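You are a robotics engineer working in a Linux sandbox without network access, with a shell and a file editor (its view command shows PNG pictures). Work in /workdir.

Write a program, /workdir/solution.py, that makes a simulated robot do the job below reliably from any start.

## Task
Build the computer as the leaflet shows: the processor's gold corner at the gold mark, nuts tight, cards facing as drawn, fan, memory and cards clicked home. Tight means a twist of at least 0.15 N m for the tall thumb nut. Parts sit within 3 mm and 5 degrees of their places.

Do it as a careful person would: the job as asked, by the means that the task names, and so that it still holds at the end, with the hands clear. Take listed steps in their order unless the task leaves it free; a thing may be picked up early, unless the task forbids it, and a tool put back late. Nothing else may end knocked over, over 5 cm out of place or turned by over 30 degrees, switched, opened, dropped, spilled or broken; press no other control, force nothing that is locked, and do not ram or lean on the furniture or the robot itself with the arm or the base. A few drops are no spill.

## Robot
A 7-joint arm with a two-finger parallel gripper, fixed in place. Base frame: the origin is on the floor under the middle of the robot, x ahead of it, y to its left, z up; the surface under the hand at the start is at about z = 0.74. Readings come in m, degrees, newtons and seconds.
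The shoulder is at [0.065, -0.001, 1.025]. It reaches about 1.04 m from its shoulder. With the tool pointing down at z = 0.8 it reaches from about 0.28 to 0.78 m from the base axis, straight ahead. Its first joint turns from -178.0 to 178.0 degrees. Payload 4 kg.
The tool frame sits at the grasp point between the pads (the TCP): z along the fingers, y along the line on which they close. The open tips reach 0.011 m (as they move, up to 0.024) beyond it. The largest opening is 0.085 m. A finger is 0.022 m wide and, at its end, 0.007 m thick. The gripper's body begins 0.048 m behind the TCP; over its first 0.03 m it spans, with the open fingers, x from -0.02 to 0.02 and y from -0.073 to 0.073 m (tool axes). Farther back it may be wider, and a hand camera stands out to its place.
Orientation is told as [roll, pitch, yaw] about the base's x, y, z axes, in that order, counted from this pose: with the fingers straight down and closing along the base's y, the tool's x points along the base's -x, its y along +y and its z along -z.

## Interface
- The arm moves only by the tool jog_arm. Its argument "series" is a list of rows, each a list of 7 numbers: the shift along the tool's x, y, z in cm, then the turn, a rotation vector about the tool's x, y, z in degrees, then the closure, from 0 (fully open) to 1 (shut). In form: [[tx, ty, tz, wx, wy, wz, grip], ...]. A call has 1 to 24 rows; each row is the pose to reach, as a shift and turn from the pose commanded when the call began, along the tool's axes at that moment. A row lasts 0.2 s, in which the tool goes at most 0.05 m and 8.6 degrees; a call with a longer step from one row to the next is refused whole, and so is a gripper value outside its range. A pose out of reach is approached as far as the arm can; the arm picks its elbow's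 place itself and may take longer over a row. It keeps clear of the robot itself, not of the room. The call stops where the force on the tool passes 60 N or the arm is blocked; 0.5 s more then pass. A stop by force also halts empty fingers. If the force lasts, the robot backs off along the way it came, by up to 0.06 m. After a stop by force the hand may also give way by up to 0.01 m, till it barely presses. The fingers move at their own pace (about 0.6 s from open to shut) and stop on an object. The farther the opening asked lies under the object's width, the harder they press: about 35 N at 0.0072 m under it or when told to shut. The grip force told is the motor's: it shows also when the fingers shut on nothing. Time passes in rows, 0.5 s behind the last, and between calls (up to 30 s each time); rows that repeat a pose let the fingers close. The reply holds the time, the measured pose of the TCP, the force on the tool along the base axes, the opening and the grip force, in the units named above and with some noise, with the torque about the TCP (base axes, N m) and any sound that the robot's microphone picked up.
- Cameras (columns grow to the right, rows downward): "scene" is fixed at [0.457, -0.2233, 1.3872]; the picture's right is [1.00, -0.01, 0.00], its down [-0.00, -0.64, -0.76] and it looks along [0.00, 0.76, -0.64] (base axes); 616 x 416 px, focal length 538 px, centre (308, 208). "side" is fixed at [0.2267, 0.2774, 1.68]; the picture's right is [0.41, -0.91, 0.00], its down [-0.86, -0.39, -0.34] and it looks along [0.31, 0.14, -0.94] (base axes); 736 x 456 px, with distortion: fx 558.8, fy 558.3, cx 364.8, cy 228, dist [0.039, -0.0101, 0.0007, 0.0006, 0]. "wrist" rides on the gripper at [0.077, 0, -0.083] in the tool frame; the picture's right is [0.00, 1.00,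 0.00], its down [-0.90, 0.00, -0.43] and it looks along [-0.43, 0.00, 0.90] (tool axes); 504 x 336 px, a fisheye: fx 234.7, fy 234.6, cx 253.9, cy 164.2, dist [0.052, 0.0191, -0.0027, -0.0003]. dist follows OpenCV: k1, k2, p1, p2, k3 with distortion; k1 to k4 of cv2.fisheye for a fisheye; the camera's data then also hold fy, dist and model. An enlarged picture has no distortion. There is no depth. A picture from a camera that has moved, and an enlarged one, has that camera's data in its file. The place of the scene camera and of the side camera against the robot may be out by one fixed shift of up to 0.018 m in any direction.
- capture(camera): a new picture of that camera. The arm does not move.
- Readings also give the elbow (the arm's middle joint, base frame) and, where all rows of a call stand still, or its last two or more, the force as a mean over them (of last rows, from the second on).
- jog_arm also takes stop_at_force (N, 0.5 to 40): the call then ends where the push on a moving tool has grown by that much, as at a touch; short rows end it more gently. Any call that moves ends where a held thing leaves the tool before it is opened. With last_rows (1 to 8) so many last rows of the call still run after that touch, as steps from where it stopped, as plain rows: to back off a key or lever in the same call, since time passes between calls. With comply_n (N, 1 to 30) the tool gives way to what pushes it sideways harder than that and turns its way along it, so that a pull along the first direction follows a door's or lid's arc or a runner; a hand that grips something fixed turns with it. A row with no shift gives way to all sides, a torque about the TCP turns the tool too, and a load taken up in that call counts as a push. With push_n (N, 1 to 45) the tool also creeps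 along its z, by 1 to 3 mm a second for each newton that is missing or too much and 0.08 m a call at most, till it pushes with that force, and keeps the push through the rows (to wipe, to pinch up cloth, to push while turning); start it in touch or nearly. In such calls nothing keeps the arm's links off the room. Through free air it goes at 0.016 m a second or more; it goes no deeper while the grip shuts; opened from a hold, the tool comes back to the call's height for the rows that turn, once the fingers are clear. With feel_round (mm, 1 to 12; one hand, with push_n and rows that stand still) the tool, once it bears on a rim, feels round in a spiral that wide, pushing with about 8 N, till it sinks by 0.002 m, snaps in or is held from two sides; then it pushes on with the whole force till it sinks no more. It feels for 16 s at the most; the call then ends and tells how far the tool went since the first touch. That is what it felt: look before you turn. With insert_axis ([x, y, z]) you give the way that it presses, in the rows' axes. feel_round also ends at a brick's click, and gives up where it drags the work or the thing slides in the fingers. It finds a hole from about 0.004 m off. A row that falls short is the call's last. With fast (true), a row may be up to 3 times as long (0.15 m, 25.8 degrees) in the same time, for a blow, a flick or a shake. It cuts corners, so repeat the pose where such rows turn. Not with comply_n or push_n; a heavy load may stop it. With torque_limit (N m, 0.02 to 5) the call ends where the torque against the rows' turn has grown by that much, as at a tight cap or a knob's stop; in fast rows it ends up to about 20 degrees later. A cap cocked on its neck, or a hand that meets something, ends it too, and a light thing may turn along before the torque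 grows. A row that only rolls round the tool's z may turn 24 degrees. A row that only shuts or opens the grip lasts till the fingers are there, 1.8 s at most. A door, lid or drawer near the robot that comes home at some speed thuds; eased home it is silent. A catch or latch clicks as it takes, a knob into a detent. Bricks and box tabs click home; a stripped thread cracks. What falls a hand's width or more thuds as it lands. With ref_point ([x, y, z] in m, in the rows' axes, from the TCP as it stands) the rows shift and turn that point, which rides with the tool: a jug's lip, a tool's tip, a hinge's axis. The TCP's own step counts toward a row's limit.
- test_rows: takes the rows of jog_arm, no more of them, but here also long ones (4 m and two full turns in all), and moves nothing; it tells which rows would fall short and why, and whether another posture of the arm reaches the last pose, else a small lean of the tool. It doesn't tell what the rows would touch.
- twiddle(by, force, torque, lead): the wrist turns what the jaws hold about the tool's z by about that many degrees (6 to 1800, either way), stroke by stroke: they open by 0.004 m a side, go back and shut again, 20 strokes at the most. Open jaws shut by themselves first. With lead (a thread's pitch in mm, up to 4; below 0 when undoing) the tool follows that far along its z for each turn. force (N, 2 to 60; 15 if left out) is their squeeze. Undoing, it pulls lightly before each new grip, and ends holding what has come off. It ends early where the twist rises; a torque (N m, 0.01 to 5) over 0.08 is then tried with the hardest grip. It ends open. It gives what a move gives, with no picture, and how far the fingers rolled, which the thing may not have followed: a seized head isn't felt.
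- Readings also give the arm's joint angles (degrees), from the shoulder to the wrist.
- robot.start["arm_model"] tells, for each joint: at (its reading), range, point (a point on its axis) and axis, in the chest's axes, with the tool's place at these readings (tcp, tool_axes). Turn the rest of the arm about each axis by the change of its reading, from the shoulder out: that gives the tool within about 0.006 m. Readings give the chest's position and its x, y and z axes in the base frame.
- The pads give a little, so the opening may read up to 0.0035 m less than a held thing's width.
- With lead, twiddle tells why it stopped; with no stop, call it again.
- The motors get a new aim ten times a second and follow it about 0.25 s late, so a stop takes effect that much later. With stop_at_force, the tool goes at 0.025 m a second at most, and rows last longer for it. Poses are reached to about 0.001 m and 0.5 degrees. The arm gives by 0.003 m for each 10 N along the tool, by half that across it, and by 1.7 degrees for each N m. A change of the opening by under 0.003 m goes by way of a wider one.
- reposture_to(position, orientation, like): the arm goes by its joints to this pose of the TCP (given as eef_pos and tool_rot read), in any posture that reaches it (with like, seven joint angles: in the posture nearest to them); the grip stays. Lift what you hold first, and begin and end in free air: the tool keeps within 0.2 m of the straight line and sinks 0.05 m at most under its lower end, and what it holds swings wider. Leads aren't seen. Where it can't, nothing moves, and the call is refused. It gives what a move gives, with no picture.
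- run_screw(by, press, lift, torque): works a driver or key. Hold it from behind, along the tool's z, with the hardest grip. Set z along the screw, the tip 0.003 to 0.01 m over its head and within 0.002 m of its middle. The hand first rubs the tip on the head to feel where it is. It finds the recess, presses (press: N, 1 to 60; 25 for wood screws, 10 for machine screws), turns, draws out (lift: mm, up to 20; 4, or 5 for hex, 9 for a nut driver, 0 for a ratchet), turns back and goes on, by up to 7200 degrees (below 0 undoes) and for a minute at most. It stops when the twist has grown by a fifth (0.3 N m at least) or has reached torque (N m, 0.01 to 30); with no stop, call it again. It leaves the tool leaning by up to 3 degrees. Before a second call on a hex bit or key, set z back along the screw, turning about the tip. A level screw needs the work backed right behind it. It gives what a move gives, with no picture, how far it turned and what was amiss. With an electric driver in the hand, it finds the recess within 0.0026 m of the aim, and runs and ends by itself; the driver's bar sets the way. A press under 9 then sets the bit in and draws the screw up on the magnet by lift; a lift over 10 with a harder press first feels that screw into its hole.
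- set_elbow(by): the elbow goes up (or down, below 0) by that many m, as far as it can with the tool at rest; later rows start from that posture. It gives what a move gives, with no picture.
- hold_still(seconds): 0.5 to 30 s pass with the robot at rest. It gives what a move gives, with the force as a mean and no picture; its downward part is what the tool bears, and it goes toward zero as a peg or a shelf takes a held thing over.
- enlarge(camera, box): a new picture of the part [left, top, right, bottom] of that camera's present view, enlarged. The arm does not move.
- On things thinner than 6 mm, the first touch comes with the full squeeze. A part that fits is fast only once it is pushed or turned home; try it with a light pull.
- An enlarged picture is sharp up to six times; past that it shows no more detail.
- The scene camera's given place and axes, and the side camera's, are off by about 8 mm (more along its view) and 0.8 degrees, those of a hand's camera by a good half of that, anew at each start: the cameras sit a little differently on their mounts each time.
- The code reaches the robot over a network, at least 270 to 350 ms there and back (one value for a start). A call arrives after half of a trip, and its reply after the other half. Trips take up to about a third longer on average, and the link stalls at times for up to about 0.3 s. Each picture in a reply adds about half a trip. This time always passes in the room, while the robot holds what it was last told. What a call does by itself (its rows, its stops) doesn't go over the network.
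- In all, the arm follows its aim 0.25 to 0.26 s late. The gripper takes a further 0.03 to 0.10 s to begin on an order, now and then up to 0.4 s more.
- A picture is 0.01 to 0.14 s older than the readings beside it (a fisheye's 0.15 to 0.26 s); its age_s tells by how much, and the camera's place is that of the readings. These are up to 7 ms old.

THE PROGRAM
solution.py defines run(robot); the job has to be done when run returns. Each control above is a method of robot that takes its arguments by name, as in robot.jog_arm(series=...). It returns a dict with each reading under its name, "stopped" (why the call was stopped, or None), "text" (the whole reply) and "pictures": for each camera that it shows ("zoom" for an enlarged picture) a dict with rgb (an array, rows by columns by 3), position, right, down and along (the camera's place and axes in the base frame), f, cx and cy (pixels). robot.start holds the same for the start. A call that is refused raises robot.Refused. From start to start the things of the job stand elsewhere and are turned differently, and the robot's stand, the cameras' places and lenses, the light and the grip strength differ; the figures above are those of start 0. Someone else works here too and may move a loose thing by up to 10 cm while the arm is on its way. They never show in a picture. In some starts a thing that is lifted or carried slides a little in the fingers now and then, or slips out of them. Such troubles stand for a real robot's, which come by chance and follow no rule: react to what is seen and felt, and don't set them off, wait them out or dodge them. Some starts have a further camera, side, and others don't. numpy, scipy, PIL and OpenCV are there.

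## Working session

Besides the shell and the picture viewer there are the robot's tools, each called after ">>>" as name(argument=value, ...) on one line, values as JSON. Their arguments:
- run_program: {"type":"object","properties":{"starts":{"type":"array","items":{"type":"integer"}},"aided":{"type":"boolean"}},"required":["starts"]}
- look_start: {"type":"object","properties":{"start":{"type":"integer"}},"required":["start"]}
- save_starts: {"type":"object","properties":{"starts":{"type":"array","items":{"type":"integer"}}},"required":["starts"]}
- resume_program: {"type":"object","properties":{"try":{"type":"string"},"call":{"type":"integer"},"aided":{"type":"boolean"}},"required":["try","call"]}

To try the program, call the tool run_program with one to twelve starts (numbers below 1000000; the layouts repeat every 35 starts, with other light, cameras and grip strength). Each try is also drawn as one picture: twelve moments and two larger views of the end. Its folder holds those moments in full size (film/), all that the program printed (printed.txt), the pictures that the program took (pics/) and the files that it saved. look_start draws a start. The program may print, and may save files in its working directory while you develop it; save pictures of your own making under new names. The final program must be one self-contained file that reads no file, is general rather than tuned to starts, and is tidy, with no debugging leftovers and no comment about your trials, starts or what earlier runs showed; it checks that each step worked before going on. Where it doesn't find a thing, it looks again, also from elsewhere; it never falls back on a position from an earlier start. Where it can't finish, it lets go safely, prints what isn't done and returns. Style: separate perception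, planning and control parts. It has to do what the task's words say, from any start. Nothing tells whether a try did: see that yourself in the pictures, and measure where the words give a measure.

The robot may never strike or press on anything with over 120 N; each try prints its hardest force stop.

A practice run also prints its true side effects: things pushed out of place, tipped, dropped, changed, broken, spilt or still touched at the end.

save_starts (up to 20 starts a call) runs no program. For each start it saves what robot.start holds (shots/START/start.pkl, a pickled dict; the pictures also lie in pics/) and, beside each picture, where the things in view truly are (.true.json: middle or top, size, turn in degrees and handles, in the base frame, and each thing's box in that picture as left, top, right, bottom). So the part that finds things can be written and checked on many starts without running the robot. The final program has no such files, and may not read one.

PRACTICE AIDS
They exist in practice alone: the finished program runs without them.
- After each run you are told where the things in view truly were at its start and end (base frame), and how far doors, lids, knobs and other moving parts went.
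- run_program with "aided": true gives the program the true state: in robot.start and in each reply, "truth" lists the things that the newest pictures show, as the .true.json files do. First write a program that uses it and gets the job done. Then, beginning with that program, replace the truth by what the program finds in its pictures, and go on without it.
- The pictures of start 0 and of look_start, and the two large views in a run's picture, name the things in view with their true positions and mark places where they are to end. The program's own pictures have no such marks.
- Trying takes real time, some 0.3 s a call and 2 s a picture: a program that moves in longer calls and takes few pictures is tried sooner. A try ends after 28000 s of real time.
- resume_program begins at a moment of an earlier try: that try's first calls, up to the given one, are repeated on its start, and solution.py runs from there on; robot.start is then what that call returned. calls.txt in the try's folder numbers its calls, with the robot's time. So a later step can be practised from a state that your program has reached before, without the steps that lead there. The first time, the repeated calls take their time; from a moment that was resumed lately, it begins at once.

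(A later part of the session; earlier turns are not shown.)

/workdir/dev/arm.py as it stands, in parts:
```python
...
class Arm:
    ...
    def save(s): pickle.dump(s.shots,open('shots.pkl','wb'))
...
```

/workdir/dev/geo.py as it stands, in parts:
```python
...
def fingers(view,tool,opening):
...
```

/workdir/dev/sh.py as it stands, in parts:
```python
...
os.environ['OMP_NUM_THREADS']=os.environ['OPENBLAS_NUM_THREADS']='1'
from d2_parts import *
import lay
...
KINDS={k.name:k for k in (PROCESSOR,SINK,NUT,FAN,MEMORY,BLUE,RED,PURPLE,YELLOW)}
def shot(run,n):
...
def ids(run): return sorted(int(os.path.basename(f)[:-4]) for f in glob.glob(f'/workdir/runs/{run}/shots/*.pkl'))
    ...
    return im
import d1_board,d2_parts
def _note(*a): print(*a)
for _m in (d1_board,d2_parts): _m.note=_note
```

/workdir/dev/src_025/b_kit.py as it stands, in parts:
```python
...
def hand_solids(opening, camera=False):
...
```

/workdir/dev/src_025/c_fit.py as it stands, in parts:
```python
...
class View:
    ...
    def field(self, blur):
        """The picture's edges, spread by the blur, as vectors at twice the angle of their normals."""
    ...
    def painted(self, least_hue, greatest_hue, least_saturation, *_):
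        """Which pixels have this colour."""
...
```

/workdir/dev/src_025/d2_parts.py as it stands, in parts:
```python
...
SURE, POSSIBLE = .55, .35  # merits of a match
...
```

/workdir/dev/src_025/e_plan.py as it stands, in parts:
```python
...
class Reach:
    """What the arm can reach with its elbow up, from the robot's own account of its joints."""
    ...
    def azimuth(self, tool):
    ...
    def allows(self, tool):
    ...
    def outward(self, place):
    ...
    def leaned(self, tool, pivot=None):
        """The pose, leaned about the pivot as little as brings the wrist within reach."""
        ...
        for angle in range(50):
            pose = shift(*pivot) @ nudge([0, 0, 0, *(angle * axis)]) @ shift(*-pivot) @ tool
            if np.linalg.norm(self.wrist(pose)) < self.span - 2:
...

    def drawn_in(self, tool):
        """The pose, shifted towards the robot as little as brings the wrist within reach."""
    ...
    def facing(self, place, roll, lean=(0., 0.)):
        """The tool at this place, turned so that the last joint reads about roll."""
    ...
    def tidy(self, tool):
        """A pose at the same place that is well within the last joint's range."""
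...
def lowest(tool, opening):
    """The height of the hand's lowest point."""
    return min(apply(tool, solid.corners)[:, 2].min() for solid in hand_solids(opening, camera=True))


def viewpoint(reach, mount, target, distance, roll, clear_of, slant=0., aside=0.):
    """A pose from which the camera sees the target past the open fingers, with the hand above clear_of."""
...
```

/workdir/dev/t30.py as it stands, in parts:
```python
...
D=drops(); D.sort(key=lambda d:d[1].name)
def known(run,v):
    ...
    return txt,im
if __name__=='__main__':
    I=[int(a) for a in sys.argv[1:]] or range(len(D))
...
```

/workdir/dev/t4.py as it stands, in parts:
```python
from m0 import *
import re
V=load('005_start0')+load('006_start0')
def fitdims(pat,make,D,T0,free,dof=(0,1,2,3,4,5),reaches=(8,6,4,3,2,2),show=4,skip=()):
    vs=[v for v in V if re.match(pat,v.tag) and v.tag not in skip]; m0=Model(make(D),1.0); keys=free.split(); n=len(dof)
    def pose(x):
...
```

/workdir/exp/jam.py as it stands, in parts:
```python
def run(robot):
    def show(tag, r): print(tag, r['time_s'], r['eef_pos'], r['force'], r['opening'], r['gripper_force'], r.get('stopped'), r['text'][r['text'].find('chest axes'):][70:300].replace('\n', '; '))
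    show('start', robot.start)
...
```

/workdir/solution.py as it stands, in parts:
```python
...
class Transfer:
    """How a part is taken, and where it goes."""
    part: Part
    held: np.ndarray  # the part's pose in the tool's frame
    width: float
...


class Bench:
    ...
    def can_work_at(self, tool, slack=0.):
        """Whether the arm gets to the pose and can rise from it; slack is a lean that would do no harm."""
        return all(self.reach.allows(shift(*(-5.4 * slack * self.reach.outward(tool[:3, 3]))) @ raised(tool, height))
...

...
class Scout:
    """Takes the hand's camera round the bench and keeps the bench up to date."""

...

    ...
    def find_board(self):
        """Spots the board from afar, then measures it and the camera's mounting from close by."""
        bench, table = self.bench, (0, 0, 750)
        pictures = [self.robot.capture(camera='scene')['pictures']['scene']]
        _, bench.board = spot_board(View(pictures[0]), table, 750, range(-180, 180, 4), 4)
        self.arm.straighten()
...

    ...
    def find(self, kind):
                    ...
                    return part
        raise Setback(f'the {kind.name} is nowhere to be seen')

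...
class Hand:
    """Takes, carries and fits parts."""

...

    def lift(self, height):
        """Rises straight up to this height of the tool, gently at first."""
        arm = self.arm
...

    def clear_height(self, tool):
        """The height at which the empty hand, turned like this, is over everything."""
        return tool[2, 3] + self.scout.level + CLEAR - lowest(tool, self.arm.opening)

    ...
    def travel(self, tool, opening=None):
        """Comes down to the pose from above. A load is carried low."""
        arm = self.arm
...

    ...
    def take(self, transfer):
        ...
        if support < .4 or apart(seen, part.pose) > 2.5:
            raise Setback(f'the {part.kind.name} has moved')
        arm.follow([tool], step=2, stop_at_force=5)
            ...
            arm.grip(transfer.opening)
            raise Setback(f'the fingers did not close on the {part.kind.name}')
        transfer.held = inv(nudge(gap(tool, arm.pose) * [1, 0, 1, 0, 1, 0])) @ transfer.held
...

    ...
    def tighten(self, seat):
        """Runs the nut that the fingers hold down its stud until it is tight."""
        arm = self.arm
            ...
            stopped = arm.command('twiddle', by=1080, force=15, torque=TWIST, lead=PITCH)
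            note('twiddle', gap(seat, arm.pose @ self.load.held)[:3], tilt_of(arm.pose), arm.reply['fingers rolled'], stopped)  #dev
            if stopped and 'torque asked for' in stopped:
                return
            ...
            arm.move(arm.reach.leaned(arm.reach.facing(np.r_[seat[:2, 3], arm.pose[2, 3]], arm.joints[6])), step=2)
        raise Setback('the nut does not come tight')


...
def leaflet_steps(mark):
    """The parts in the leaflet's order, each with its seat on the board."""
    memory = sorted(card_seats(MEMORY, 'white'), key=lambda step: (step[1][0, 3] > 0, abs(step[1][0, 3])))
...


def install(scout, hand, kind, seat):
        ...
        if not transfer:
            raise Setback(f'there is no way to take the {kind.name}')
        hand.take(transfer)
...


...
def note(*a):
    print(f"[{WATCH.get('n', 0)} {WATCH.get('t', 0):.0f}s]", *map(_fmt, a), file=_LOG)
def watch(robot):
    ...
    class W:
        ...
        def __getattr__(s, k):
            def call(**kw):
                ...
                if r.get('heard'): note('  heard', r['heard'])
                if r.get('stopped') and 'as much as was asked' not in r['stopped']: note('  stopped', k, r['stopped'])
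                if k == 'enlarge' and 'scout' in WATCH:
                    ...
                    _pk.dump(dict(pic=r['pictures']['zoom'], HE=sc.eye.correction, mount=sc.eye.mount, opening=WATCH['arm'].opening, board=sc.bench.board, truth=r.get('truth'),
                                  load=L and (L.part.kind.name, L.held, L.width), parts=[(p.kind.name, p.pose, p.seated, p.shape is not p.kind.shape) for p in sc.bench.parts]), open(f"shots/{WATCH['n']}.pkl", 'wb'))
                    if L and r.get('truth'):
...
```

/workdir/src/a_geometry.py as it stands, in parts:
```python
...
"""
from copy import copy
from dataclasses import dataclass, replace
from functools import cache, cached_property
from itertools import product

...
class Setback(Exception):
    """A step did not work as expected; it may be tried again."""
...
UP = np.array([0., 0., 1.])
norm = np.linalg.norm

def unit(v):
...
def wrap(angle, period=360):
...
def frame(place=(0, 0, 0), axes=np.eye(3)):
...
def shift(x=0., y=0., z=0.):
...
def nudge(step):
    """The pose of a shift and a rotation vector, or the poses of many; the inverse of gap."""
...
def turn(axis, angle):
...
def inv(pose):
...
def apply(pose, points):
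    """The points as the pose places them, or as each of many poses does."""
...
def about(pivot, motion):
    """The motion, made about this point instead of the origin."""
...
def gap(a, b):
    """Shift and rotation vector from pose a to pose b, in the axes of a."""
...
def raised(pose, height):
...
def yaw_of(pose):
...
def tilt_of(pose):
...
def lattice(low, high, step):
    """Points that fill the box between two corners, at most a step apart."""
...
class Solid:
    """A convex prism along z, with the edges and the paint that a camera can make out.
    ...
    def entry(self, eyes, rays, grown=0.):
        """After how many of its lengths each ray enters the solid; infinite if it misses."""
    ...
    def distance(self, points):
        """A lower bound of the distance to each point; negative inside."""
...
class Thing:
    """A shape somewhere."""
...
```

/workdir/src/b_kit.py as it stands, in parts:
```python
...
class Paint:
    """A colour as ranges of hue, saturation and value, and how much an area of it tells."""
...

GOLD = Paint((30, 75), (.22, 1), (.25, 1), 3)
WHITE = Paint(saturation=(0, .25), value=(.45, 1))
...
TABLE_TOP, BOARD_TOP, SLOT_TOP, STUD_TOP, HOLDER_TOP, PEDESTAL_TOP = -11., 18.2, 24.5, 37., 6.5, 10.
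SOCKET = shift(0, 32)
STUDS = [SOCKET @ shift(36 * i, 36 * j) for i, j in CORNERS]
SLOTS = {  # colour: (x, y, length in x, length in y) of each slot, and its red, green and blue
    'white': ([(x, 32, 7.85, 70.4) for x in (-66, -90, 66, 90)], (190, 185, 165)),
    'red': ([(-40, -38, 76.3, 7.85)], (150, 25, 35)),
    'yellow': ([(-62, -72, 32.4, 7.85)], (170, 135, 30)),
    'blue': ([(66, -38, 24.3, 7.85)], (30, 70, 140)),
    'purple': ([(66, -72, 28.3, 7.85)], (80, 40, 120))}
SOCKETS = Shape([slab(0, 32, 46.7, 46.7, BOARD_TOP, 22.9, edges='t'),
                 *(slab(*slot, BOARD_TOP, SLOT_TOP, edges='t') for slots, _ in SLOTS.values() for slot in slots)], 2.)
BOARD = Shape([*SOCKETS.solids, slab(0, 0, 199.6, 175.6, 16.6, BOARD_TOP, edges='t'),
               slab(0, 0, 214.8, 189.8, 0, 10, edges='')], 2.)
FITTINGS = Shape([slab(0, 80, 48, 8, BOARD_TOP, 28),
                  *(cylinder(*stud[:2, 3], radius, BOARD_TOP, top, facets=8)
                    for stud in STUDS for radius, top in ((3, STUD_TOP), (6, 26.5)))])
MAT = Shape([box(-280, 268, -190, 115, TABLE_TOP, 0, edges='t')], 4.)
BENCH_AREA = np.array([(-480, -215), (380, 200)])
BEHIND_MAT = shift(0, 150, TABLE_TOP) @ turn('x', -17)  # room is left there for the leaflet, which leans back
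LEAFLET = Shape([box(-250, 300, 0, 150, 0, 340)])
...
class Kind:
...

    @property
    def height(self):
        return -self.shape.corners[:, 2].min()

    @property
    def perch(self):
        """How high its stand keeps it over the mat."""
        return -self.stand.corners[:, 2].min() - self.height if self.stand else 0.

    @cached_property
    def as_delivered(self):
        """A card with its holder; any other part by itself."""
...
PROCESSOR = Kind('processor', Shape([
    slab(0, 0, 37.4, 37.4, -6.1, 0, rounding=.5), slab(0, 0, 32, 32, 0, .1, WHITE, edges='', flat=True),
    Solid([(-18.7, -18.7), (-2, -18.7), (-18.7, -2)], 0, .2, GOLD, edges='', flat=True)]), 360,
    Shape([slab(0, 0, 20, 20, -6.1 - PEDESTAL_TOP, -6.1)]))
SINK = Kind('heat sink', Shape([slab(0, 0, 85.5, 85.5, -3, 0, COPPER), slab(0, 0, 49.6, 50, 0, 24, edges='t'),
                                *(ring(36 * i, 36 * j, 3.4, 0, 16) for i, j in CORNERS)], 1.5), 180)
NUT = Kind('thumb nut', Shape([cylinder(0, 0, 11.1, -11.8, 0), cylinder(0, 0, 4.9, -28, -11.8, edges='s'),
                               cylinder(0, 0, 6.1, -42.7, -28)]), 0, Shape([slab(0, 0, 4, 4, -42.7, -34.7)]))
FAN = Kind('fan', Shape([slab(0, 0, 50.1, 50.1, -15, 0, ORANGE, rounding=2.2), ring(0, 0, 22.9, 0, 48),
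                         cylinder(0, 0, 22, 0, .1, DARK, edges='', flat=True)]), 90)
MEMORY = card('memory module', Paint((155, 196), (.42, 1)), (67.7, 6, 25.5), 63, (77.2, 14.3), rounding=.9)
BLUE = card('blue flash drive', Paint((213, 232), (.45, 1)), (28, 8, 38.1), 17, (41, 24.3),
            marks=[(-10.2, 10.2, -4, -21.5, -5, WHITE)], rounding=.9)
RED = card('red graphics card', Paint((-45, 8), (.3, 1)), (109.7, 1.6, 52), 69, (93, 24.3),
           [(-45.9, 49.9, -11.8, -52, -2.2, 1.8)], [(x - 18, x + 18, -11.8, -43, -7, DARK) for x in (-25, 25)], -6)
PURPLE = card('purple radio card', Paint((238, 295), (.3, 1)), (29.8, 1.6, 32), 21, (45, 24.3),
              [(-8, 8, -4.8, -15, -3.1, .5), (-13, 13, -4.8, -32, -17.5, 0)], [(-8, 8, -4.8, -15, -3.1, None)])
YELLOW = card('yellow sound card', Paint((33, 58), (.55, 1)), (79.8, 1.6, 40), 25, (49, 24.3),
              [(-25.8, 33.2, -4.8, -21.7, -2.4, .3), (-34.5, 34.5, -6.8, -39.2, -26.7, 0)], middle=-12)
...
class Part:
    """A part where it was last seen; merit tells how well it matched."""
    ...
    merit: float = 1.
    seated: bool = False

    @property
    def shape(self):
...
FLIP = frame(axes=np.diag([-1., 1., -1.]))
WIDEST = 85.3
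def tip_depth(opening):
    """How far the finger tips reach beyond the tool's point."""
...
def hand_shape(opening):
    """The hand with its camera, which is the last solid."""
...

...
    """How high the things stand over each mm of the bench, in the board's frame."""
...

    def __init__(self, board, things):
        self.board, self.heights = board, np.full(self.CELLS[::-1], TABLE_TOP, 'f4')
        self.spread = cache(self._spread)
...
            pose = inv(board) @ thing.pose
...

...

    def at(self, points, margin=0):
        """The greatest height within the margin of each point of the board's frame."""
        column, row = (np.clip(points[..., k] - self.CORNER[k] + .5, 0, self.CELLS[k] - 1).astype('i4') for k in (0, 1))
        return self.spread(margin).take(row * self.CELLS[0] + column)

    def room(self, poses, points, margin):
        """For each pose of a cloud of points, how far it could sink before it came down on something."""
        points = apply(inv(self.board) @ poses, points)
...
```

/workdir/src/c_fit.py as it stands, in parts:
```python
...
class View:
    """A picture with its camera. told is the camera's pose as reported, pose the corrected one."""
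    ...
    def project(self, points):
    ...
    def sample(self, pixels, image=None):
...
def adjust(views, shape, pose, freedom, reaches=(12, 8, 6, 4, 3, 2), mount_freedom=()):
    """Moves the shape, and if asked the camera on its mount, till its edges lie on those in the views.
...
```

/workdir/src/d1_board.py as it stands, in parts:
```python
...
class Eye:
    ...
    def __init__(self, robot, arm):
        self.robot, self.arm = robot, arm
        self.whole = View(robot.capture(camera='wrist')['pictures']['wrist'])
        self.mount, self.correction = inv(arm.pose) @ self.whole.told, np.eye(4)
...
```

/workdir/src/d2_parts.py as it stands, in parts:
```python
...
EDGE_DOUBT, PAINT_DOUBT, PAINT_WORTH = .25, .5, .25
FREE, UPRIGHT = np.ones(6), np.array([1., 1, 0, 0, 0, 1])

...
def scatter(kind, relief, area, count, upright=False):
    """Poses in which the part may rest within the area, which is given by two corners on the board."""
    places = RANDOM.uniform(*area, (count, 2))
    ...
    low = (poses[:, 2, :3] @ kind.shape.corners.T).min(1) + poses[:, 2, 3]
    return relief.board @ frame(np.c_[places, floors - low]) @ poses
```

```bash
cd /workdir; python - <<'E'
s=open('src/d2_parts.py').read()
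s+='''

def sight(views, kind, relief, area):
    """The best match for a part of this kind within the area, as it was delivered or else any way up."""
    count = int(np.prod(np.subtract(*area[::-1])) / 2)
    standing = search(views, kind.as_delivered, scatter(kind.as_delivered, relief, area, count, upright=True), UPRIGHT)
    standing.kind = kind
    if standing.merit > SURE and kind is not SINK:
        return standing
    fallen = search(views, kind, np.r_[scatter(kind, relief, area, 2 * count), [standing.pose]])
    return fallen if fallen.merit > standing.merit + .05 else standing


def settle(views, part, level):
    """The part exactly upright and on the mat, the table or its stand, if that is about how it shows."""
    kind, foot = part.kind, part.middle[2] - part.shape.size[2] / 2 - level
    floor = min((TABLE_TOP, 0, kind.perch), key=lambda floor: abs(foot - floor))
    if tilt_of(part.pose) > 5 or abs(foot - floor) > 1.8:
        return part
    pose = shift(*part.middle - [0, 0, foot - floor]) @ turn('z', yaw_of(part.pose)) @ shift(*-part.shape.middle)
    return polish(views, kind, pose, UPRIGHT)


def along_fins(views, pose):
    """The heat sink's pose, with y along its fins."""
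    top = apply(pose, lattice((-15, -15, 24), (15, 15, 24), 1 / 3)).reshape(91, 91, 3)
    stripes = sum(np.array([abs(np.diff(view.sample(view.project(top)), axis=axis)).mean() for axis in (0, 1)])
                  for view in views)
    return pose @ turn('z', 90 * (stripes[0] > stripes[1]))


def gold_mark(views, socket):
    """The socket's pose, turned by quarter turns so that the gold mark lies off its corner at -x, -y."""
    patch, poses = lattice((-31, -31, 0), (-25, -25, 0), 1), socket @ turn('z', (0, 90, 180, 270))
    gold = [np.mean([view.sample(view.project(points)[None], view.painted(MARK)) for view in views])
            for points in apply(poses, patch)]
    if max(gold) < .15 or max(gold) < 2 * sorted(gold)[-2]:
        raise Setback('no gold mark shows')
    return poses[np.argmax(gold)]


def looks_empty(views, place, radius):
    """Whether some view shows nothing but plain mat around the place."""
    points = lattice(place - [radius, radius, 0], place + [radius, radius, 0], 2)
    return any(abs(view.sample(view.project(points)[None], abs(view.field(2)))).mean() < .03
               for view in views if view.shows(points).all())
'''
s=s.replace("FREE, UPRIGHT =","SURE, POSSIBLE = .45, .28  # merits of a match\nFREE, UPRIGHT =")
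open('src/d2_parts.py','w').write(s)
s=open('src/b_kit.py').read()
s=s.replace("GOLD = Paint((30, 75), (.22, 1), (.25, 1), 3)","GOLD, MARK = Paint((30, 75), (.22, 1), (.25, 1), 3), Paint((36, 60), (.5, 1))")
s=s.replace("Solid([(-18.7, -18.7), (-2, -18.7), (-18.7, -2)], 0, .2, GOLD,","Solid([(-18.7, -18.7), (-2, -18.7), (-18.7, -2)], 0, .2, MARK,").replace("Paint((36, 60), (.5, 1))","Paint((36, 62), (.45, 1), worth=3)")
s=s.replace('''    @property
    def foot(self):
        """The middle of its lower end."""
        return np.array([self.contacts.corners[:, 0].mean() if self.contacts else 0, 0, -self.height])
''','''    @property
    def foot(self):
        """The middle of its lower end."""
        return np.array([self.contacts.corners[:, 0].mean() if self.contacts else 0, 0, -self.height])

    def misfit(self, place, pose):
        """The shift and the angle by which the part at this pose is off from the place."""
        off, middle = inv(place) @ pose, self.shape.middle
        yaw = wrap(yaw_of(off), self.symmetry) if self.symmetry else 0
        return apply(off, middle) - middle, np.hypot(tilt_of(off), yaw)
''')
a=s.index('class Relief:'); b=s.index('    def _spread')
s=s[:a]+'''class Relief:
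    """How high the things stand over each mm of the bench, in the mat's frame."""
    CORNER, CELLS = np.array([-600, -400]), np.array([1200, 800])

    def __init__(self, mat, things, heights=np.full(CELLS[::-1], TABLE_TOP, 'f4')):
        self.mat, self.heights, self.spread = mat, heights.copy(), cache(self._spread)
        for thing in things:
            pose = inv(mat) @ thing.pose
            for solid in thing.shape.bodies:
                cells = apply(pose, solid.corners)[:, :2] - self.CORNER
                low, high = (np.clip(c, 0, self.CELLS).astype(int) for c in (cells.min(0), cells.max(0) + 2))
                x, y = np.meshgrid(*map(np.arange, low + self.CORNER, high + self.CORNER))
                drop = solid.entry(apply(inv(pose), np.dstack([x, y, np.full(x.shape, 500)])), -pose[2, :3])
                patch = self.heights[low[1]:high[1], low[0]:high[0]]
                np.maximum(patch, 500 - drop, out=patch)

'''+s[b:]
s=s.replace("each point of the board's frame","each point of the mat's frame").replace("apply(inv(self.board) @ poses, points)","apply(inv(self.mat) @ poses, points)")
s=s.replace('''        return (points[..., 2] - self.at(points, margin)).min(-1)''','''        return (points[..., 2] - self.at(points, margin)).min(-1, initial=np.inf)''')
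s=s.replace("self.mat, self.heights, self.spread = mat, heights.copy(), cache(self._spread)","self.mat, self.heights, self.spread = mat, heights.copy(), {}")
s=s.replace('''    def _spread(self, margin):
        return cv2.dilate(self.heights, np.ones((2 * margin + 1,) * 2))

''','').replace('''        column, row = (np.clip(points[..., k] - self.CORNER[k]''','''        if margin not in self.spread:
            self.spread[margin] = cv2.dilate(self.heights, np.ones((2 * margin + 1,) * 2, 'u1'))
        column, row = (np.clip(points[..., k] - self.CORNER[k]''').replace("self.spread(margin).take","self.spread[margin].take")
open('src/b_kit.py','w').write(s)
s=open('src/d2_parts.py').read()
s=s.replace("relief.board @","relief.mat @").replace("two corners on the board","two corners on the mat")
open('src/d2_parts.py','w').write(s)
s=open('src/e_plan.py').read()
s=s.replace('np.linalg.norm','norm')
s=s.replace("min(apply(tool, solid.corners)[:, 2].min() for solid in hand_solids(opening, camera=True))","apply(tool, hand_shape(round(opening)).corners)[:, 2].min()")
s=s.replace("pose = shift(*pivot) @ nudge([0, 0, 0, *(angle * axis)]) @ shift(*-pivot) @ tool","pose = about(pivot, nudge([0, 0, 0, *(angle * axis)])) @ tool")
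open('src/e_plan.py','w').write(s)
s=open('src/a_geometry.py').read()
s=s.replace("from itertools import product","from itertools import islice, product")
open('src/a_geometry.py','w').write(s)
E
cat > src/e2_grips.py <<'E'
from e_plan import *
from d2_parts import RANDOM
#>>

@dataclass(eq=False)
class Pinch:
    """Two opposite faces by which the fingers can take a part."""
    origin: np.ndarray  # the point between the pads, in the part's frame; y is the closing line
    width: float
    face: np.ndarray  # points of the faces, in that frame
    bite: float  # how far the tips go beyond the point
    spare: float  # how much wider the fingers come
    firm: bool  # whether the part can be fitted like this

    @property
    def opening(self):
        return min(self.width + self.spare, WIDEST)

    def stance(self, lean, side):
        """The tool's pose in the part's frame."""
        return (self.origin @ turn('y', lean) @ turn('z', side) @ FLIP
                @ shift(z=self.bite - tip_depth(self.width)))

    def grasp(self, stances):
        """The area of a face that the pad covers in each stance."""
        face = apply(np.linalg.inv(stances) @ self.origin, self.face)
        return ((abs(face[..., 0]) < 9.3) & (abs(tip_depth(self.width) - 19 - face[..., 2]) < 17.3)).sum(-1) * .5


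def pinches(point, width, across, along, bite, spare, turns=(0,), firm=True, tipped=0):
    face = lattice((across[0], 0, along[0]), (across[1], 0, along[1]), .5 ** .5)
    return [Pinch(shift(*point) @ turn('z', angle) @ turn('x', tipped), width, face, bite, spare, firm)
            for angle in turns]


def by_the_ends(kind, thickness):
    length, half = kind.shape.size[0], (kind.height - 5) / 2
    return pinches((0, 0, -half), length, (-thickness / 2, thickness / 2), (-half, half), 9, 9, (90,), False)


def by_top_and_contacts(kind):
    half = np.ptp(kind.contacts.corners[:, 0]) / 2
    return pinches(kind.foot + [0, 0, kind.height / 2], kind.height, (-half, half), (-.8, .8), 9, 10, firm=False, tipped=90)


PINCHES = {
    PROCESSOR: pinches((0, 0, -2.5), 37.5, (-18, 18), (-3.6, 2.5), 2.5, 14, (0, 90)),
    SINK: pinches((0, 0, 15), 54.9, (-12, 12), (-15, 9), 10, 17, (0, 90)),
    NUT: pinches((0, 0, -5.9), 22.2, (-3, 3), (-5.9, 5.9), 7, 13, range(0, 180, 30)),
    FAN: pinches((0, 0, -5.5), 50.1, (-22, 22), (-8, 4), 5.5, 13, (0, 90)),
    MEMORY: pinches((0, 0, -10), 6, (-33, 33), (-15, 9), 10, 7) + by_the_ends(MEMORY, 5),
    BLUE: pinches((0, 0, -13), 8.1, (-13, 13), (-24, 12), 13, 8) + by_the_ends(BLUE, 7),
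    RED: pinches((-6, -5.35, -15), 12.5, (-38, 54), (-35, 11), 15, 8) + by_top_and_contacts(RED),
    PURPLE: (pinches((0, -2, -12), 5.7, (-8, 8), (-20, 9), 12, 7) + by_the_ends(PURPLE, 1.6)
             + pinches((0, -2.8, -24.7), 26, (-2, 2), (-7, 7), 6, 9, (90,), False)),
    YELLOW: (pinches((-12, -2, -12), 5.7, (-13, 45), (-9.7, 9.6), 11, 7) + by_the_ends(YELLOW, 1.6)
             + by_top_and_contacts(YELLOW) + pinches((0, -3.8, -33), 69, (-3, 3), (-6, 6), 6, 9, (90,), False))}
YIELDS = lattice((-12, 0, -14), (12, 0, 0), 1)  # ways to take less of the part, in the tool's frame
YIELDS = YIELDS[YIELDS[:, 0] % 2 == 0]


@dataclass(frozen=True)
class Fit:
    """How a part goes into a place. Heights count from where it ends."""
    hover: float  # it is eased in from here
    caught: float = -np.inf  # it is in if it comes to rest below this
    rim: float = np.inf  # or this much lower than nearby
    push: float = 0.  # or if this force clicks it home


IN_THE_OPEN, IN_HOLDER = Fit(10, np.inf), Fit(9, 1.6, 3)
SEATINGS = {PROCESSOR: Fit(8, .8, 1.6), SINK: Fit(15, 3, 6), NUT: Fit(13, 6.2, 1.6), FAN: Fit(10, push=25),
            MEMORY: Fit(11, push=33), **dict.fromkeys((BLUE, RED, PURPLE, YELLOW), Fit(11, push=28))}


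@dataclass(eq=False)
class Place:
    """Where a part may be put."""
    pose: np.ndarray
    fit: Fit
    cost: float = 0.
    is_seat: bool = False


@dataclass(eq=False)
class Transfer:
    """How a part is taken, and where it goes."""
    part: Part
    pinch: Pinch
    held: np.ndarray  # the part's pose in the tool's frame
    goal: Place

    @property
    def release(self):
        return self.pinch.opening if self.goal.fit is IN_THE_OPEN else min(self.pinch.width + 6, WIDEST)


class Bench:
    """Where the mat, the board, the parts and their stands are."""

    def __init__(self, board):
        self.mat, self.board, self.parts, self.stands = board, board, [], []

    @property
    def level(self):
        return self.mat[2, 3]

    @property
    def ceiling(self):
        """A height that is over everything."""
        return max([self.level + 90] + [apply(part.pose, part.shape.corners)[:, 2].max() + 12 for part in self.parts])

    def on_mat(self, point):
        return apply(inv(self.mat), point)[:2]

    def floors(self):
        return [Thing(MAT, self.mat), Thing(BOARD, self.board)]

    def fixtures(self):
        return [Thing(SOCKETS, self.board), Thing(FITTINGS, self.board), Thing(LEAFLET, self.mat @ BEHIND_MAT),
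                *(Thing(stand.kind.stand, stand.pose) for stand in self.stands)]

    def relief(self, but=None):
        return Relief(self.mat, self.floors() + self.fixtures() + [part for part in self.parts if part is not but])

    def on_stand(self, part):
        foot = apply(part.pose, part.kind.foot)[2] - self.level
        return part.kind.stand is not None and tilt_of(part.pose) < 1 and abs(foot - part.kind.perch) < .5

    def add(self, part):
        """Notes where the part is, and with it its stand."""
        self.parts.append(part)
        if self.on_stand(part):
            self.stands = [stand for stand in self.stands if stand.kind is not part.kind
                           or norm(stand.middle - part.middle) > 12] + [replace(part)]

    def shift_board(self, board):
        for part in self.parts:
            if part.seated:
                part.pose = board @ inv(self.board) @ part.pose
        self.board = board


class Planner:
    """Finds how the hand can bring a part into its seat, if need be by way of other places."""

    def __init__(self, reach, bench, part, variety=0.):
        self.reach, self.bench, self.part, self.variety = reach, bench, part, variety
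        self.relief = bench.relief(but=part)

    def seats(self, seat):
        kind = self.part.kind
        places = [Place(seat @ turn('z', angle), SEATINGS[kind], is_seat=True)
                  for angle in range(0, 360, int(kind.symmetry or 30))]
        for place in places:
            off = gap(place.pose, self.part.pose)
            place.cost = norm(off[3:]) / (1 if norm(off[:2]) < 5 else 20)
        return places

    def in_holders(self, end, turned, length):
        """Places where the card, turned like this, stands with an end of this length in a free holder."""
        places = [Place(stand.pose @ shift(*stand.kind.foot) @ turn('z', yaw) @ turned @ shift(*-np.array(end)),
                        IN_HOLDER, 15 * (np.ptp(stand.kind.contacts.corners[:, 0]) < length + 3))
                  for stand in self.bench.stands for yaw in (0, 180)
                  if stand.kind.contacts and np.ptp(stand.kind.contacts.corners[:, 0]) >= length]
        skin = self.part.shape.skin
        over = skin[apply(turned, skin - end)[:, 2] > 6]
        return [place for place in places if self.relief.room(place.pose[None], over, 2)[0] > 0]

    def on_spots(self, spots, tilts, yaws):
        """Places where the part rests on the mat, tipped by one of the tilts."""
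        shape, places = self.part.shape, []
        for spot, tilt, yaw in product(spots, tilts, range(0, 360, yaws)):
            pose = turn('z', yaw) @ turn('x', tilt) @ shift(*-shape.middle)
            places.append(Place(shift(*spot) @ raised(pose, -apply(pose, shape.corners)[:, 2].min()), IN_THE_OPEN))
        return places

    def stages(self, seat, spots):
        """The places for the part in groups, each group a move farther from the seat."""
        kind = self.part.kind
        if not kind.contacts:
            return [self.seats(seat), self.on_spots(spots, (0,), 30), self.on_spots(spots, (90, 100), 45)]
        half, height = kind.shape.size[0] / 2, kind.height - 5
        on_end = [place for side in (-1, 1) if kind in (RED, YELLOW)
                  for place in self.in_holders((side * half, 0, -height / 2), turn('y', 90 * side), height)]
        return [self.seats(seat), self.in_holders(kind.foot, np.eye(4), np.ptp(kind.contacts.corners[:, 0])),
                on_end, self.on_spots(spots, (90,), 45)]

    def first_move(self, stages, part=None):
        """The transfer to the earliest stage that can be reached and from where the way leads on, or None."""
        part = part or self.part
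        for k, places in enumerate(stages):
            for transfer in islice(self.transfers(part, places), 5):
                if k == 0 or self.first_move(stages[:k], replace(part, pose=transfer.goal.pose)):
                    return transfer
        return None

    def can_work_at(self, tool, slack=0.):
        """Whether the arm gets to the pose and can rise from it; slack is a lean that would do no harm."""
        return all(self.reach.allows(shift(*(-5.4 * slack * self.reach.outward(tool[:3, 3]))) @ raised(tool, height))
                   for height in (0, 35))

    @staticmethod
    def strain(tools):
        """How awkward each pose of the tool is; infinite if it leans too far or the fingers close uphill."""
        lean, uphill = np.degrees(np.arccos(np.clip(-tools[..., 2, 2], -1, 1))), abs(tools[..., 2, 1])
        return np.where((lean > 76) | (uphill > .5), np.inf, lean / 2 + lean ** 2 / 70 + 60 * uphill)

    @staticmethod
    def room(relief, tool, opening, margin):
        """The room under the hand for each of the YIELDS."""
        cloud = hand_shape(round(opening)).skin
        points = apply(inv(relief.mat) @ tool, cloud)
        return relief.room(tool @ frame(YIELDS), cloud[points[:, 2] - relief.at(points, 22) < 13], margin)

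    def crowding(self, tool, opening):
        """For each of the YIELDS, what it costs that the hand comes near other things; infinite if it meets them."""
        near = [self.room(self.relief, tool, opening, margin) < .3 for margin in (1, 3, 5)]
        return np.where(near[0], np.inf, 9. * near[1] + 5. * near[2])

    def transfers(self, part, places):
        """The easiest way to each of the places that the part can be brought to, the easiest first."""
        if not places:
            return
        seating = places[0].is_seat
        leans = range(-180, 180, 5) if not seating else (0,) if part.kind is NUT else range(-35, 36, 5)
        grips = [(pinch, pinch.stance(lean, side)) for pinch in PINCHES[part.kind] if pinch.firm or not seating
                 for lean in leans for side in (0, 180)]
        stances = np.array([stance for _, stance in grips])
        costs = (self.strain(part.pose @ stances) + self.variety * RANDOM.random(len(grips))
                 + np.array([self.strain(place.pose @ stances) + place.cost for place in places]))
        with_part = Relief(self.bench.mat, [part], self.relief.heights)

        @cache
        def taking(i):
            pinch, stance = grips[i]
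            tool = part.pose @ stance
            if not self.can_work_at(tool):
                return np.inf
            area, whole = pinch.grasp(stance @ frame(YIELDS)), pinch.grasp(pinch.stance(0, 0)[None])[0]
            cost = np.where(area < 4, np.inf, 100 * (1 - np.sqrt(np.minimum(area / whole, 1))))
            cost += 1.5 * abs(YIELDS[:, 0]) - .5 * YIELDS[:, 2] + .03 * abs(self.reach.roll(tool))
            cost[self.room(with_part, tool, pinch.opening, 1) < .3] = np.inf
            return cost + np.maximum(self.crowding(tool, pinch.opening), self.crowding(tool, pinch.width))

        best = {}
        for k, i in zip(*np.unravel_index(np.argsort(costs, axis=None), costs.shape)):
            for done in sorted((j for j in best if 0 <= best[j][0] <= costs[k, i] + PATIENCE), key=lambda j: best[j][0]):
                yield best[done][1]
                best[done] = -1, None
            if costs[k, i] == np.inf:
                break
            (pinch, stance), least = grips[i], best.get(k, (np.inf,))[0]
            tool = places[k].pose @ stance
            if costs[k, i] + np.min(taking(i)) >= least or not self.can_work_at(tool, slack=2):
                continue
            transfer = Transfer(part, pinch, None, places[k])
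            cost = costs[k, i] + taking(i) + .03 * abs(self.reach.roll(tool))
            cost += self.crowding(raised(tool, 2.5 if seating else -1.5), transfer.release)
            if cost.min() < least:
                best[k] = cost.min(), replace(transfer, held=inv(stance @ shift(*YIELDS[cost.argmin()])))


PATIENCE = 0
E
cat > src/f_arm.py <<'E'
from e_plan import *
#>>

# ----------------------------------------------------------------- control

class Arm:
    """Moves the tool along poses given in the base frame."""

    def __init__(self, robot):
        self.robot, self.reach, self.sounds = robot, Reach(robot.start), ''
        self._read(robot.start)
        self.aim, self.doubt = self.pose, 1.
        self.closure = float(np.clip(1 - self.opening / WIDEST, 0, 1))

    def _read(self, reply):
        self.reply, self.joints = reply, np.array(reply['joint angles'])
        axes = Rotation.from_euler('xyz', reply['tool_rot'], degrees=True).as_matrix()
        self.pose = frame(1000 * np.array(reply['eef_pos']), axes) @ FLIP
        self.opening = 1000 * reply['opening']
        self.force = np.array(reply.get('mean force', reply['force']))
        self.sounds += str(reply.get('heard') or '')

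    def _call(self, name, **arguments):
        try:
            self._read(getattr(self.robot, name)(**arguments))
        except self.robot.Refused as refusal:
            raise Setback(f'the robot refused a move ({refusal})') from refusal
        return self.reply['stopped']

    def command(self, name, **arguments):
        """Runs one of the robot's own routines; returns why it stopped, if it did."""
        stopped = self._call(name, **arguments)
        self.aim, self.doubt = self.pose, 1.
        return stopped

    def jog(self, poses, opening=None, at_rest=True, **options):
        """One call with a row for each pose; returns why it stopped, if it did.

        Rows count from the commanded pose, which the robot doesn't tell. The aim is an
        estimate of it, drawn towards the measured pose whenever the arm rests freely.
        """
        if opening is not None:
            self.closure = float(np.clip(1 - opening / WIDEST, 0, 1))
        steps = [gap(self.aim, pose) for pose in poses]
        stopped = self._call('jog_arm', series=[[*(step[:3] / 10).tolist(), *step[3:].tolist(), self.closure]
                                                for step in steps], **options)
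        off = gap(poses[-1], self.pose)
        self.doubt += .02 + ((norm(steps[-1][:3]) + 3 * norm(steps[-1][3:])) / 100) ** 2
        free = at_rest and norm(self.force) < 4
        if stopped or 'push_n' in options or free and abs(off).max() > 3:
            self.aim, self.doubt = self.pose, 1.
        elif free:
            self.doubt /= self.doubt + 1
            self.aim = poses[-1] @ nudge(self.doubt * off)
        else:
            self.aim = poses[-1]
        if stopped and 'left the tool' in stopped:
            raise Setback('the part slipped out of the fingers')
        return stopped

    def follow(self, goals, opening=None, step=40., **options):
        """Goes through the goals on straight lines; returns why it stopped, if it did."""
        poses, at, roll = [], self.aim, self.joints[6]
        for goal in goals:
            line, roll = self.reach.line(at, goal, roll, step)
            poses, at = poses + line, goal
        poses += [at] * (2 if step > 10 else 1 if step > 2 else 0)
        while poses:
            count = min(24, len(poses))
            while norm(gap(self.aim, poses[count - 1])[3:]) > 165:
                count -= 1
            stopped = self.jog(poses[:count], opening, count == len(poses), **options)
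            if stopped:
                return stopped
            poses = poses[count:]
        return None

    def move(self, *goals, opening=None, step=40., **options):
        """Like follow, where the way should be free."""
        stopped = self.follow(goals, opening, step, **options)
        if stopped:
            raise Setback(f'the arm stopped on its way ({stopped.split(";")[0]})')

    def grip(self, opening):
        self.jog([self.aim], opening)

    def press(self, force):
        """Presses straight down, giving way sideways, and then takes the pressure off again."""
        self.jog([self.aim] * 18, push_n=force, comply_n=2, insert_axis=(-self.aim[2, :3]).tolist())
        note('pressed', self.force)  #dev
        self.ease()

    def ease(self):
        """Gives way till the tool bears next to nothing."""
        for _ in range(10):
            if norm(self.force) < 2.5:
                break
            self.jog([shift(*(.4 * self.force)) @ self.aim] * 3, at_rest=False)
            note('  ease', self.force)  #dev
        self.aim, self.doubt = self.pose, 1.

    def straighten(self):
        """Brings the elbow up over the line from the shoulder to the hand."""
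        if self.joints[1] < 0 or abs(self.joints[2]) > 40:
            goal = self.reach.tidy(self.pose)
            self.command('reposture_to', position=(goal[:3, 3] / 1000).tolist(),
                         orientation=Rotation.from_matrix((goal @ FLIP)[:3, :3]).as_euler('xyz', degrees=True).tolist(),
                         like=[self.reach.azimuth(goal), 25., 0., 80., 0., 75., self.reach.roll(goal)])
E
cat > src/g_job.py <<'E'
from d2_parts import *
from e2_grips import *
from f_arm import *
#>>

class Scout:
    """Takes the hand's camera round the bench and keeps the bench up to date."""
    TILES = ((200, 45), (190, -115), (-20, -130), (-240, -105), (-240, 50))
    FAR_TILES = ((-390, 70), (-390, -110), (-100, 110), (0, 10), (110, 130), (330, 50), (330, -110))

    def __init__(self, robot, arm):
        self.robot, self.arm, self.eye, self.bench = robot, arm, Eye(robot, arm), None

    def view(self, target, radius, distance, roll, slant=0., aside=0.):
        tool = viewpoint(self.arm.reach, self.eye.mount, target, distance, roll, self.bench.ceiling, slant, aside)
        self.arm.move(tool, opening=WIDEST)
        return self.eye.look(target, radius)

    def views(self, target, radius, distance):
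        """Slanted views from three sides."""
        rolls = (-100, 0, 100) if self.arm.joints[6] < 0 else (100, 0, -100)
        return [self.view(target, radius, distance, roll, -15) for roll in rolls]

    def tile_views(self, tiles):
        return [view for x, y in tiles for view in self.views(apply(self.bench.mat, [x, y, 15]), 135, 270)]

    def screened(self, views):
        """The views with everything in them that the bench knows of."""
        bench = self.bench
        return [view.screened(bench.floors(), -.5).screened(bench.fixtures(), 1).screened(bench.parts, 2.5)
                for view in views]

    def find_board(self, spin):
        """Spots the board from afar, then measures it and the camera's mounting from close by.

        Returns the processor's place on the board, as the gold mark shows it.
        """
        scene = View(self.robot.capture(camera='scene')['pictures']['scene'])
        self.bench = Bench(spot_board(scene, (0, 0, 750), 750, range(-180, 180, 4), 4)[1])
        self.arm.straighten()
        views = [self.view(apply(self.bench.board, [0, 0, SLOT_TOP]), 170, 300, 130 - spin)]
        board = spot_board(views[0], self.bench.board[:3, 3], 70, yaw_of(self.bench.board) + np.arange(-8, 9, 2), 3)[1]
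        views += [self.view(apply(board, [0, 0, SLOT_TOP]), 125, distance, roll + spin * np.sign(-roll), *stand)
                  for distance, roll, *stand in ((230, 100, 10, 100), (190, 60, -25, 0), (230, 1, 10, -100),
                                                 (150, -40, 0, 0), (230, -85, -20, 100), (190, -125, 15, -60))]
        board, self.eye.correction = calibrate(views, board)
        self.bench = Bench(board)
        return inv(board) @ gold_mark(views, board @ raised(SOCKET, BOARD_TOP))

    def track_board(self, views, others=(), start=None):
        """Follows the shifts that pushing gives the board. Returns whether it shows where it should."""
        bench = self.bench
        views = [view.screened([*bench.parts, *others], 1) for view in views]
        board, _, support = adjust(views, BOARD, bench.board if start is None else start, (1, 1, 0, 0, 0, .2), (8, 5, 3, 2))
        note('board', gap(bench.board, board)[[0, 1, 5]], support)  #dev
        if support > .55:
            bench.shift_board(board)
        return support > .55

    def find_board_again(self):
        board = self.bench.board
        views = self.views(apply(board, [0, 0, SLOT_TOP]), 170, 300)
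        if not self.track_board(views):
            self.track_board(views, start=spot_board(views[1], board[:3, 3], 120, yaw_of(board) + np.arange(-30, 31), 2)[1])

    def survey(self, wanted):
        """Looks over the mat and around it for the parts."""
        bench = self.bench
        views = self.screened(self.tile_views(self.TILES))
        for kind in sorted(wanted, key=lambda kind: kind is NUT):
            part = sight(views, kind, bench.relief(), BENCH_AREA)
            note('survey', kind.name, bench.on_mat(part.middle), part.merit, tilt_of(part.pose))  #dev
            if part.merit > POSSIBLE:
                bench.add(part)
                views = [view.screened([part], 3) for view in views]

    def measure(self, guess, again=True):
        """The part that shows from close by about where the guess is, or None."""
        bench, kind = self.bench, guess.kind
        views = self.screened(self.views(guess.middle, kind.shape.radius + 18, 190))
        area = bench.on_mat(guess.middle) + [[-20], [20]]
        part = search(views, kind, np.r_[scatter(kind, bench.relief(), area, 10000), [guess.pose]])
        note('measure', kind.name, part.merit, part.middle - guess.middle, tilt_of(part.pose), part.middle[2] - kind.shape.size[2] / 2 - bench.level)  #dev
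        if part.merit < POSSIBLE:
            return None
        if again and norm(part.middle - guess.middle) > 14:
            return self.measure(part, False)
        part = settle(views, part, bench.level)
        if kind is SINK:
            part.pose = along_fins(views, part.pose)
        elif kind is NUT:
            way = np.cross(UP, part.pose[:3, 2]) if tilt_of(part.pose) > 5 else bench.board[:3, 1]
            part.pose = part.pose @ turn('z', np.degrees(np.arctan2(*(way @ part.pose[:3, 1::-1]))) - 90)
        check(part)  #dev
        return part

    def seek(self, kind, tiles):
        """A part of this kind that the bench doesn't know of, around these places on the mat, or None."""
        views = self.screened(self.tile_views(tiles))
        area = np.clip([np.min(tiles, 0) - 130, np.max(tiles, 0) + 130], *BENCH_AREA)
        for _ in range(3):
            guess = sight(views, kind, self.bench.relief(), area)
            note('seek', kind.name, self.bench.on_mat(guess.middle), guess.merit, tilt_of(guess.pose))  #dev
            if guess.merit < POSSIBLE / 2:
                return None
            if part := self.measure(guess):
                return part
            views = [view.screened([guess], 3) for view in views]
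        return None

    def find(self, kind):
        """A loose part of this kind, freshly measured: the one last in hand, or the nearest to the board."""
        bench, part = self.bench, None
        loose = [part for part in bench.parts if part.kind is kind and not part.seated]
        if loose:
            guess = min(loose, key=lambda part: (not part.handled, norm(bench.on_mat(part.middle))))
            bench.parts.remove(guess)
            part = guess.merit and self.measure(guess) or self.seek(kind, [bench.on_mat(guess.middle)])
        part = part or self.seek(kind, (*self.TILES, (0, 10))) or self.seek(kind, self.FAR_TILES)
        if not part:
            raise Setback(f'the {kind.name} is nowhere to be seen')
        part.handled = True
        bench.add(part)
        return part

    def confirm(self, part):
        """Checks by sight that the part is in its seat; if it isn't, it counts as loose again."""
        bench, kind = self.bench, part.kind
        views = self.views(part.middle, kind.shape.radius + 30, 190)
        self.track_board(views)
        bench.parts.remove(part)
        jitter = RANDOM.normal(size=(2000, 6)) * [1, 1, 1, 2, 2, 2] * RANDOM.random((2000, 1)) * 3
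        views = self.screened(views)
        seen = search(views, kind, part.pose @ about(kind.shape.middle, nudge(jitter)))
        if kind is SINK:
            seen.pose = along_fins(views, seen.pose)
        off, angle = kind.misfit(part.pose, seen.pose)
        note('confirm', kind.name, off, angle, seen.merit)  #dev
        fastened = kind is NUT or SEATINGS[kind].push
        shows, placed = seen.merit > POSSIBLE, norm(off) < (3 if fastened else 1.6) and angle < (6 if fastened else 3)
        if shows and placed or fastened and seen.merit < SURE:
            bench.parts.append(part)
            return
        bench.parts.append(replace(seen if shows else part, seated=False, handled=True))
        raise Setback(f'the {kind.name} does not show in its place')


class Hand:
    """Takes, carries and fits parts."""
    TAPS = [(0, 0), *((r * np.cos(a), r * np.sin(a)) for r, count in ((1.4, 6), (2.7, 11))
                      for a in np.arange(count) * 4 * np.pi / count * (1 if count % 2 else .5))]
    PUSHES = [(0, 0), (2.5, 0), (-2.5, 0), (0, 2), (0, -2), (5, 0), (-5, 0)]
    TWIST, PITCH = .25, .8

    def __init__(self, arm, scout):
        self.arm, self.scout, self.bench = arm, scout, scout.bench
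        self.load, self.width = None, 0.  # the transfer under way, and the opening at which it is held

    @property
    def carried(self):
        return self.arm.pose @ self.load.held

    def lift(self, height):
        """Rises straight up to this height of the tool, gently at first."""
        arm = self.arm
        rise = height - arm.aim[2, 3]
        if rise > 1:
            arm.move(raised(arm.aim, min(20, rise)), step=4, stop_at_force=12)
        if rise > 21:
            arm.move(arm.reach.drawn_in(raised(arm.aim, height - arm.aim[2, 3])), step=20)

    def clear_height(self, tool):
        """The height at which the empty hand, turned like this, is over everything."""
        return tool[2, 3] + self.bench.ceiling - lowest(tool, self.arm.opening)

    def rise(self):
        self.lift(self.clear_height(self.arm.aim))

    def carrying_height(self, tool):
        """The height at which hand and load pass over everything on the way to the pose."""
        arm, load, relief = self.arm, self.load, self.bench.relief()
        way = np.array([arm.aim, *arm.reach.line(arm.aim, tool, arm.joints[6], 10)[0]])
        cloud = np.r_[hand_shape(round(arm.opening)).skin, apply(load.held, load.part.shape.skin)]
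        room = np.minimum(relief.room(way, cloud, 12) - 15, apply(way, cloud)[..., 2].min(1) - self.bench.level - 50)
        return (way[:, 2, 3] - room).max()

    def travel(self, tool, opening=None):
        """Comes down to the pose from above. A load is carried low."""
        arm = self.arm
        height = self.carrying_height(tool) if self.load else max(map(self.clear_height, (arm.aim, tool)))
        self.lift(height if self.load else self.clear_height(arm.aim))
        arm.move(arm.reach.drawn_in(raised(tool, max(0., height - tool[2, 3]))), opening=opening, step=25 if self.load else 40)
        return arm.follow([arm.reach.leaned(tool)], step=5, stop_at_force=6)

    def take(self, transfer):
        arm, part, pinch = self.arm, transfer.part, transfer.pinch
        tool = part.pose @ inv(transfer.held)
        way_up = unit(UP - tool[2, 1] * tool[:3, 1])
        top = apply(part.pose, part.shape.corners)[:, 2].max()
        if self.travel(shift(*(way_up * (top + 10 - lowest(tool, pinch.width)))) @ tool, pinch.opening):
            raise Setback(f'the hand met something over the {part.kind.name}')
        view = self.scout.eye.look(part.middle, part.shape.radius + 12)
        view = view.screened([*self.bench.fixtures(), *(other for other in self.bench.parts if other is not part)], 1)
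        seen, _, support = adjust([view], part.shape, part.pose, 1.5 * abs(1 - abs(part.pose[2, [0, 1, 2, 0, 1, 2]])) * [1, 1, 1, 0, 0, 0])
        note('hover', gap(part.pose, seen)[:3], support, polish([view], part.kind, part.pose, np.zeros(6)).merit)  #dev
        if support < .35 or norm(gap(part.pose, seen)[:3]) > 2.5:
            raise Setback(f'the {part.kind.name} has moved')
        arm.follow([tool], step=2, stop_at_force=5)
        off = gap(tool, arm.pose)
        if abs(off[:3]).max() > 2.5:
            raise Setback(f'the fingers met something beside the {part.kind.name}')
        arm.grip(0)
        note('grip', off, gap(tool, arm.pose), arm.opening, arm.reply['gripper_force'], arm.force)  #dev
        if abs(arm.opening - pinch.width) > 3:
            arm.grip(pinch.opening)
            raise Setback(f'the fingers did not close on the {part.kind.name}')
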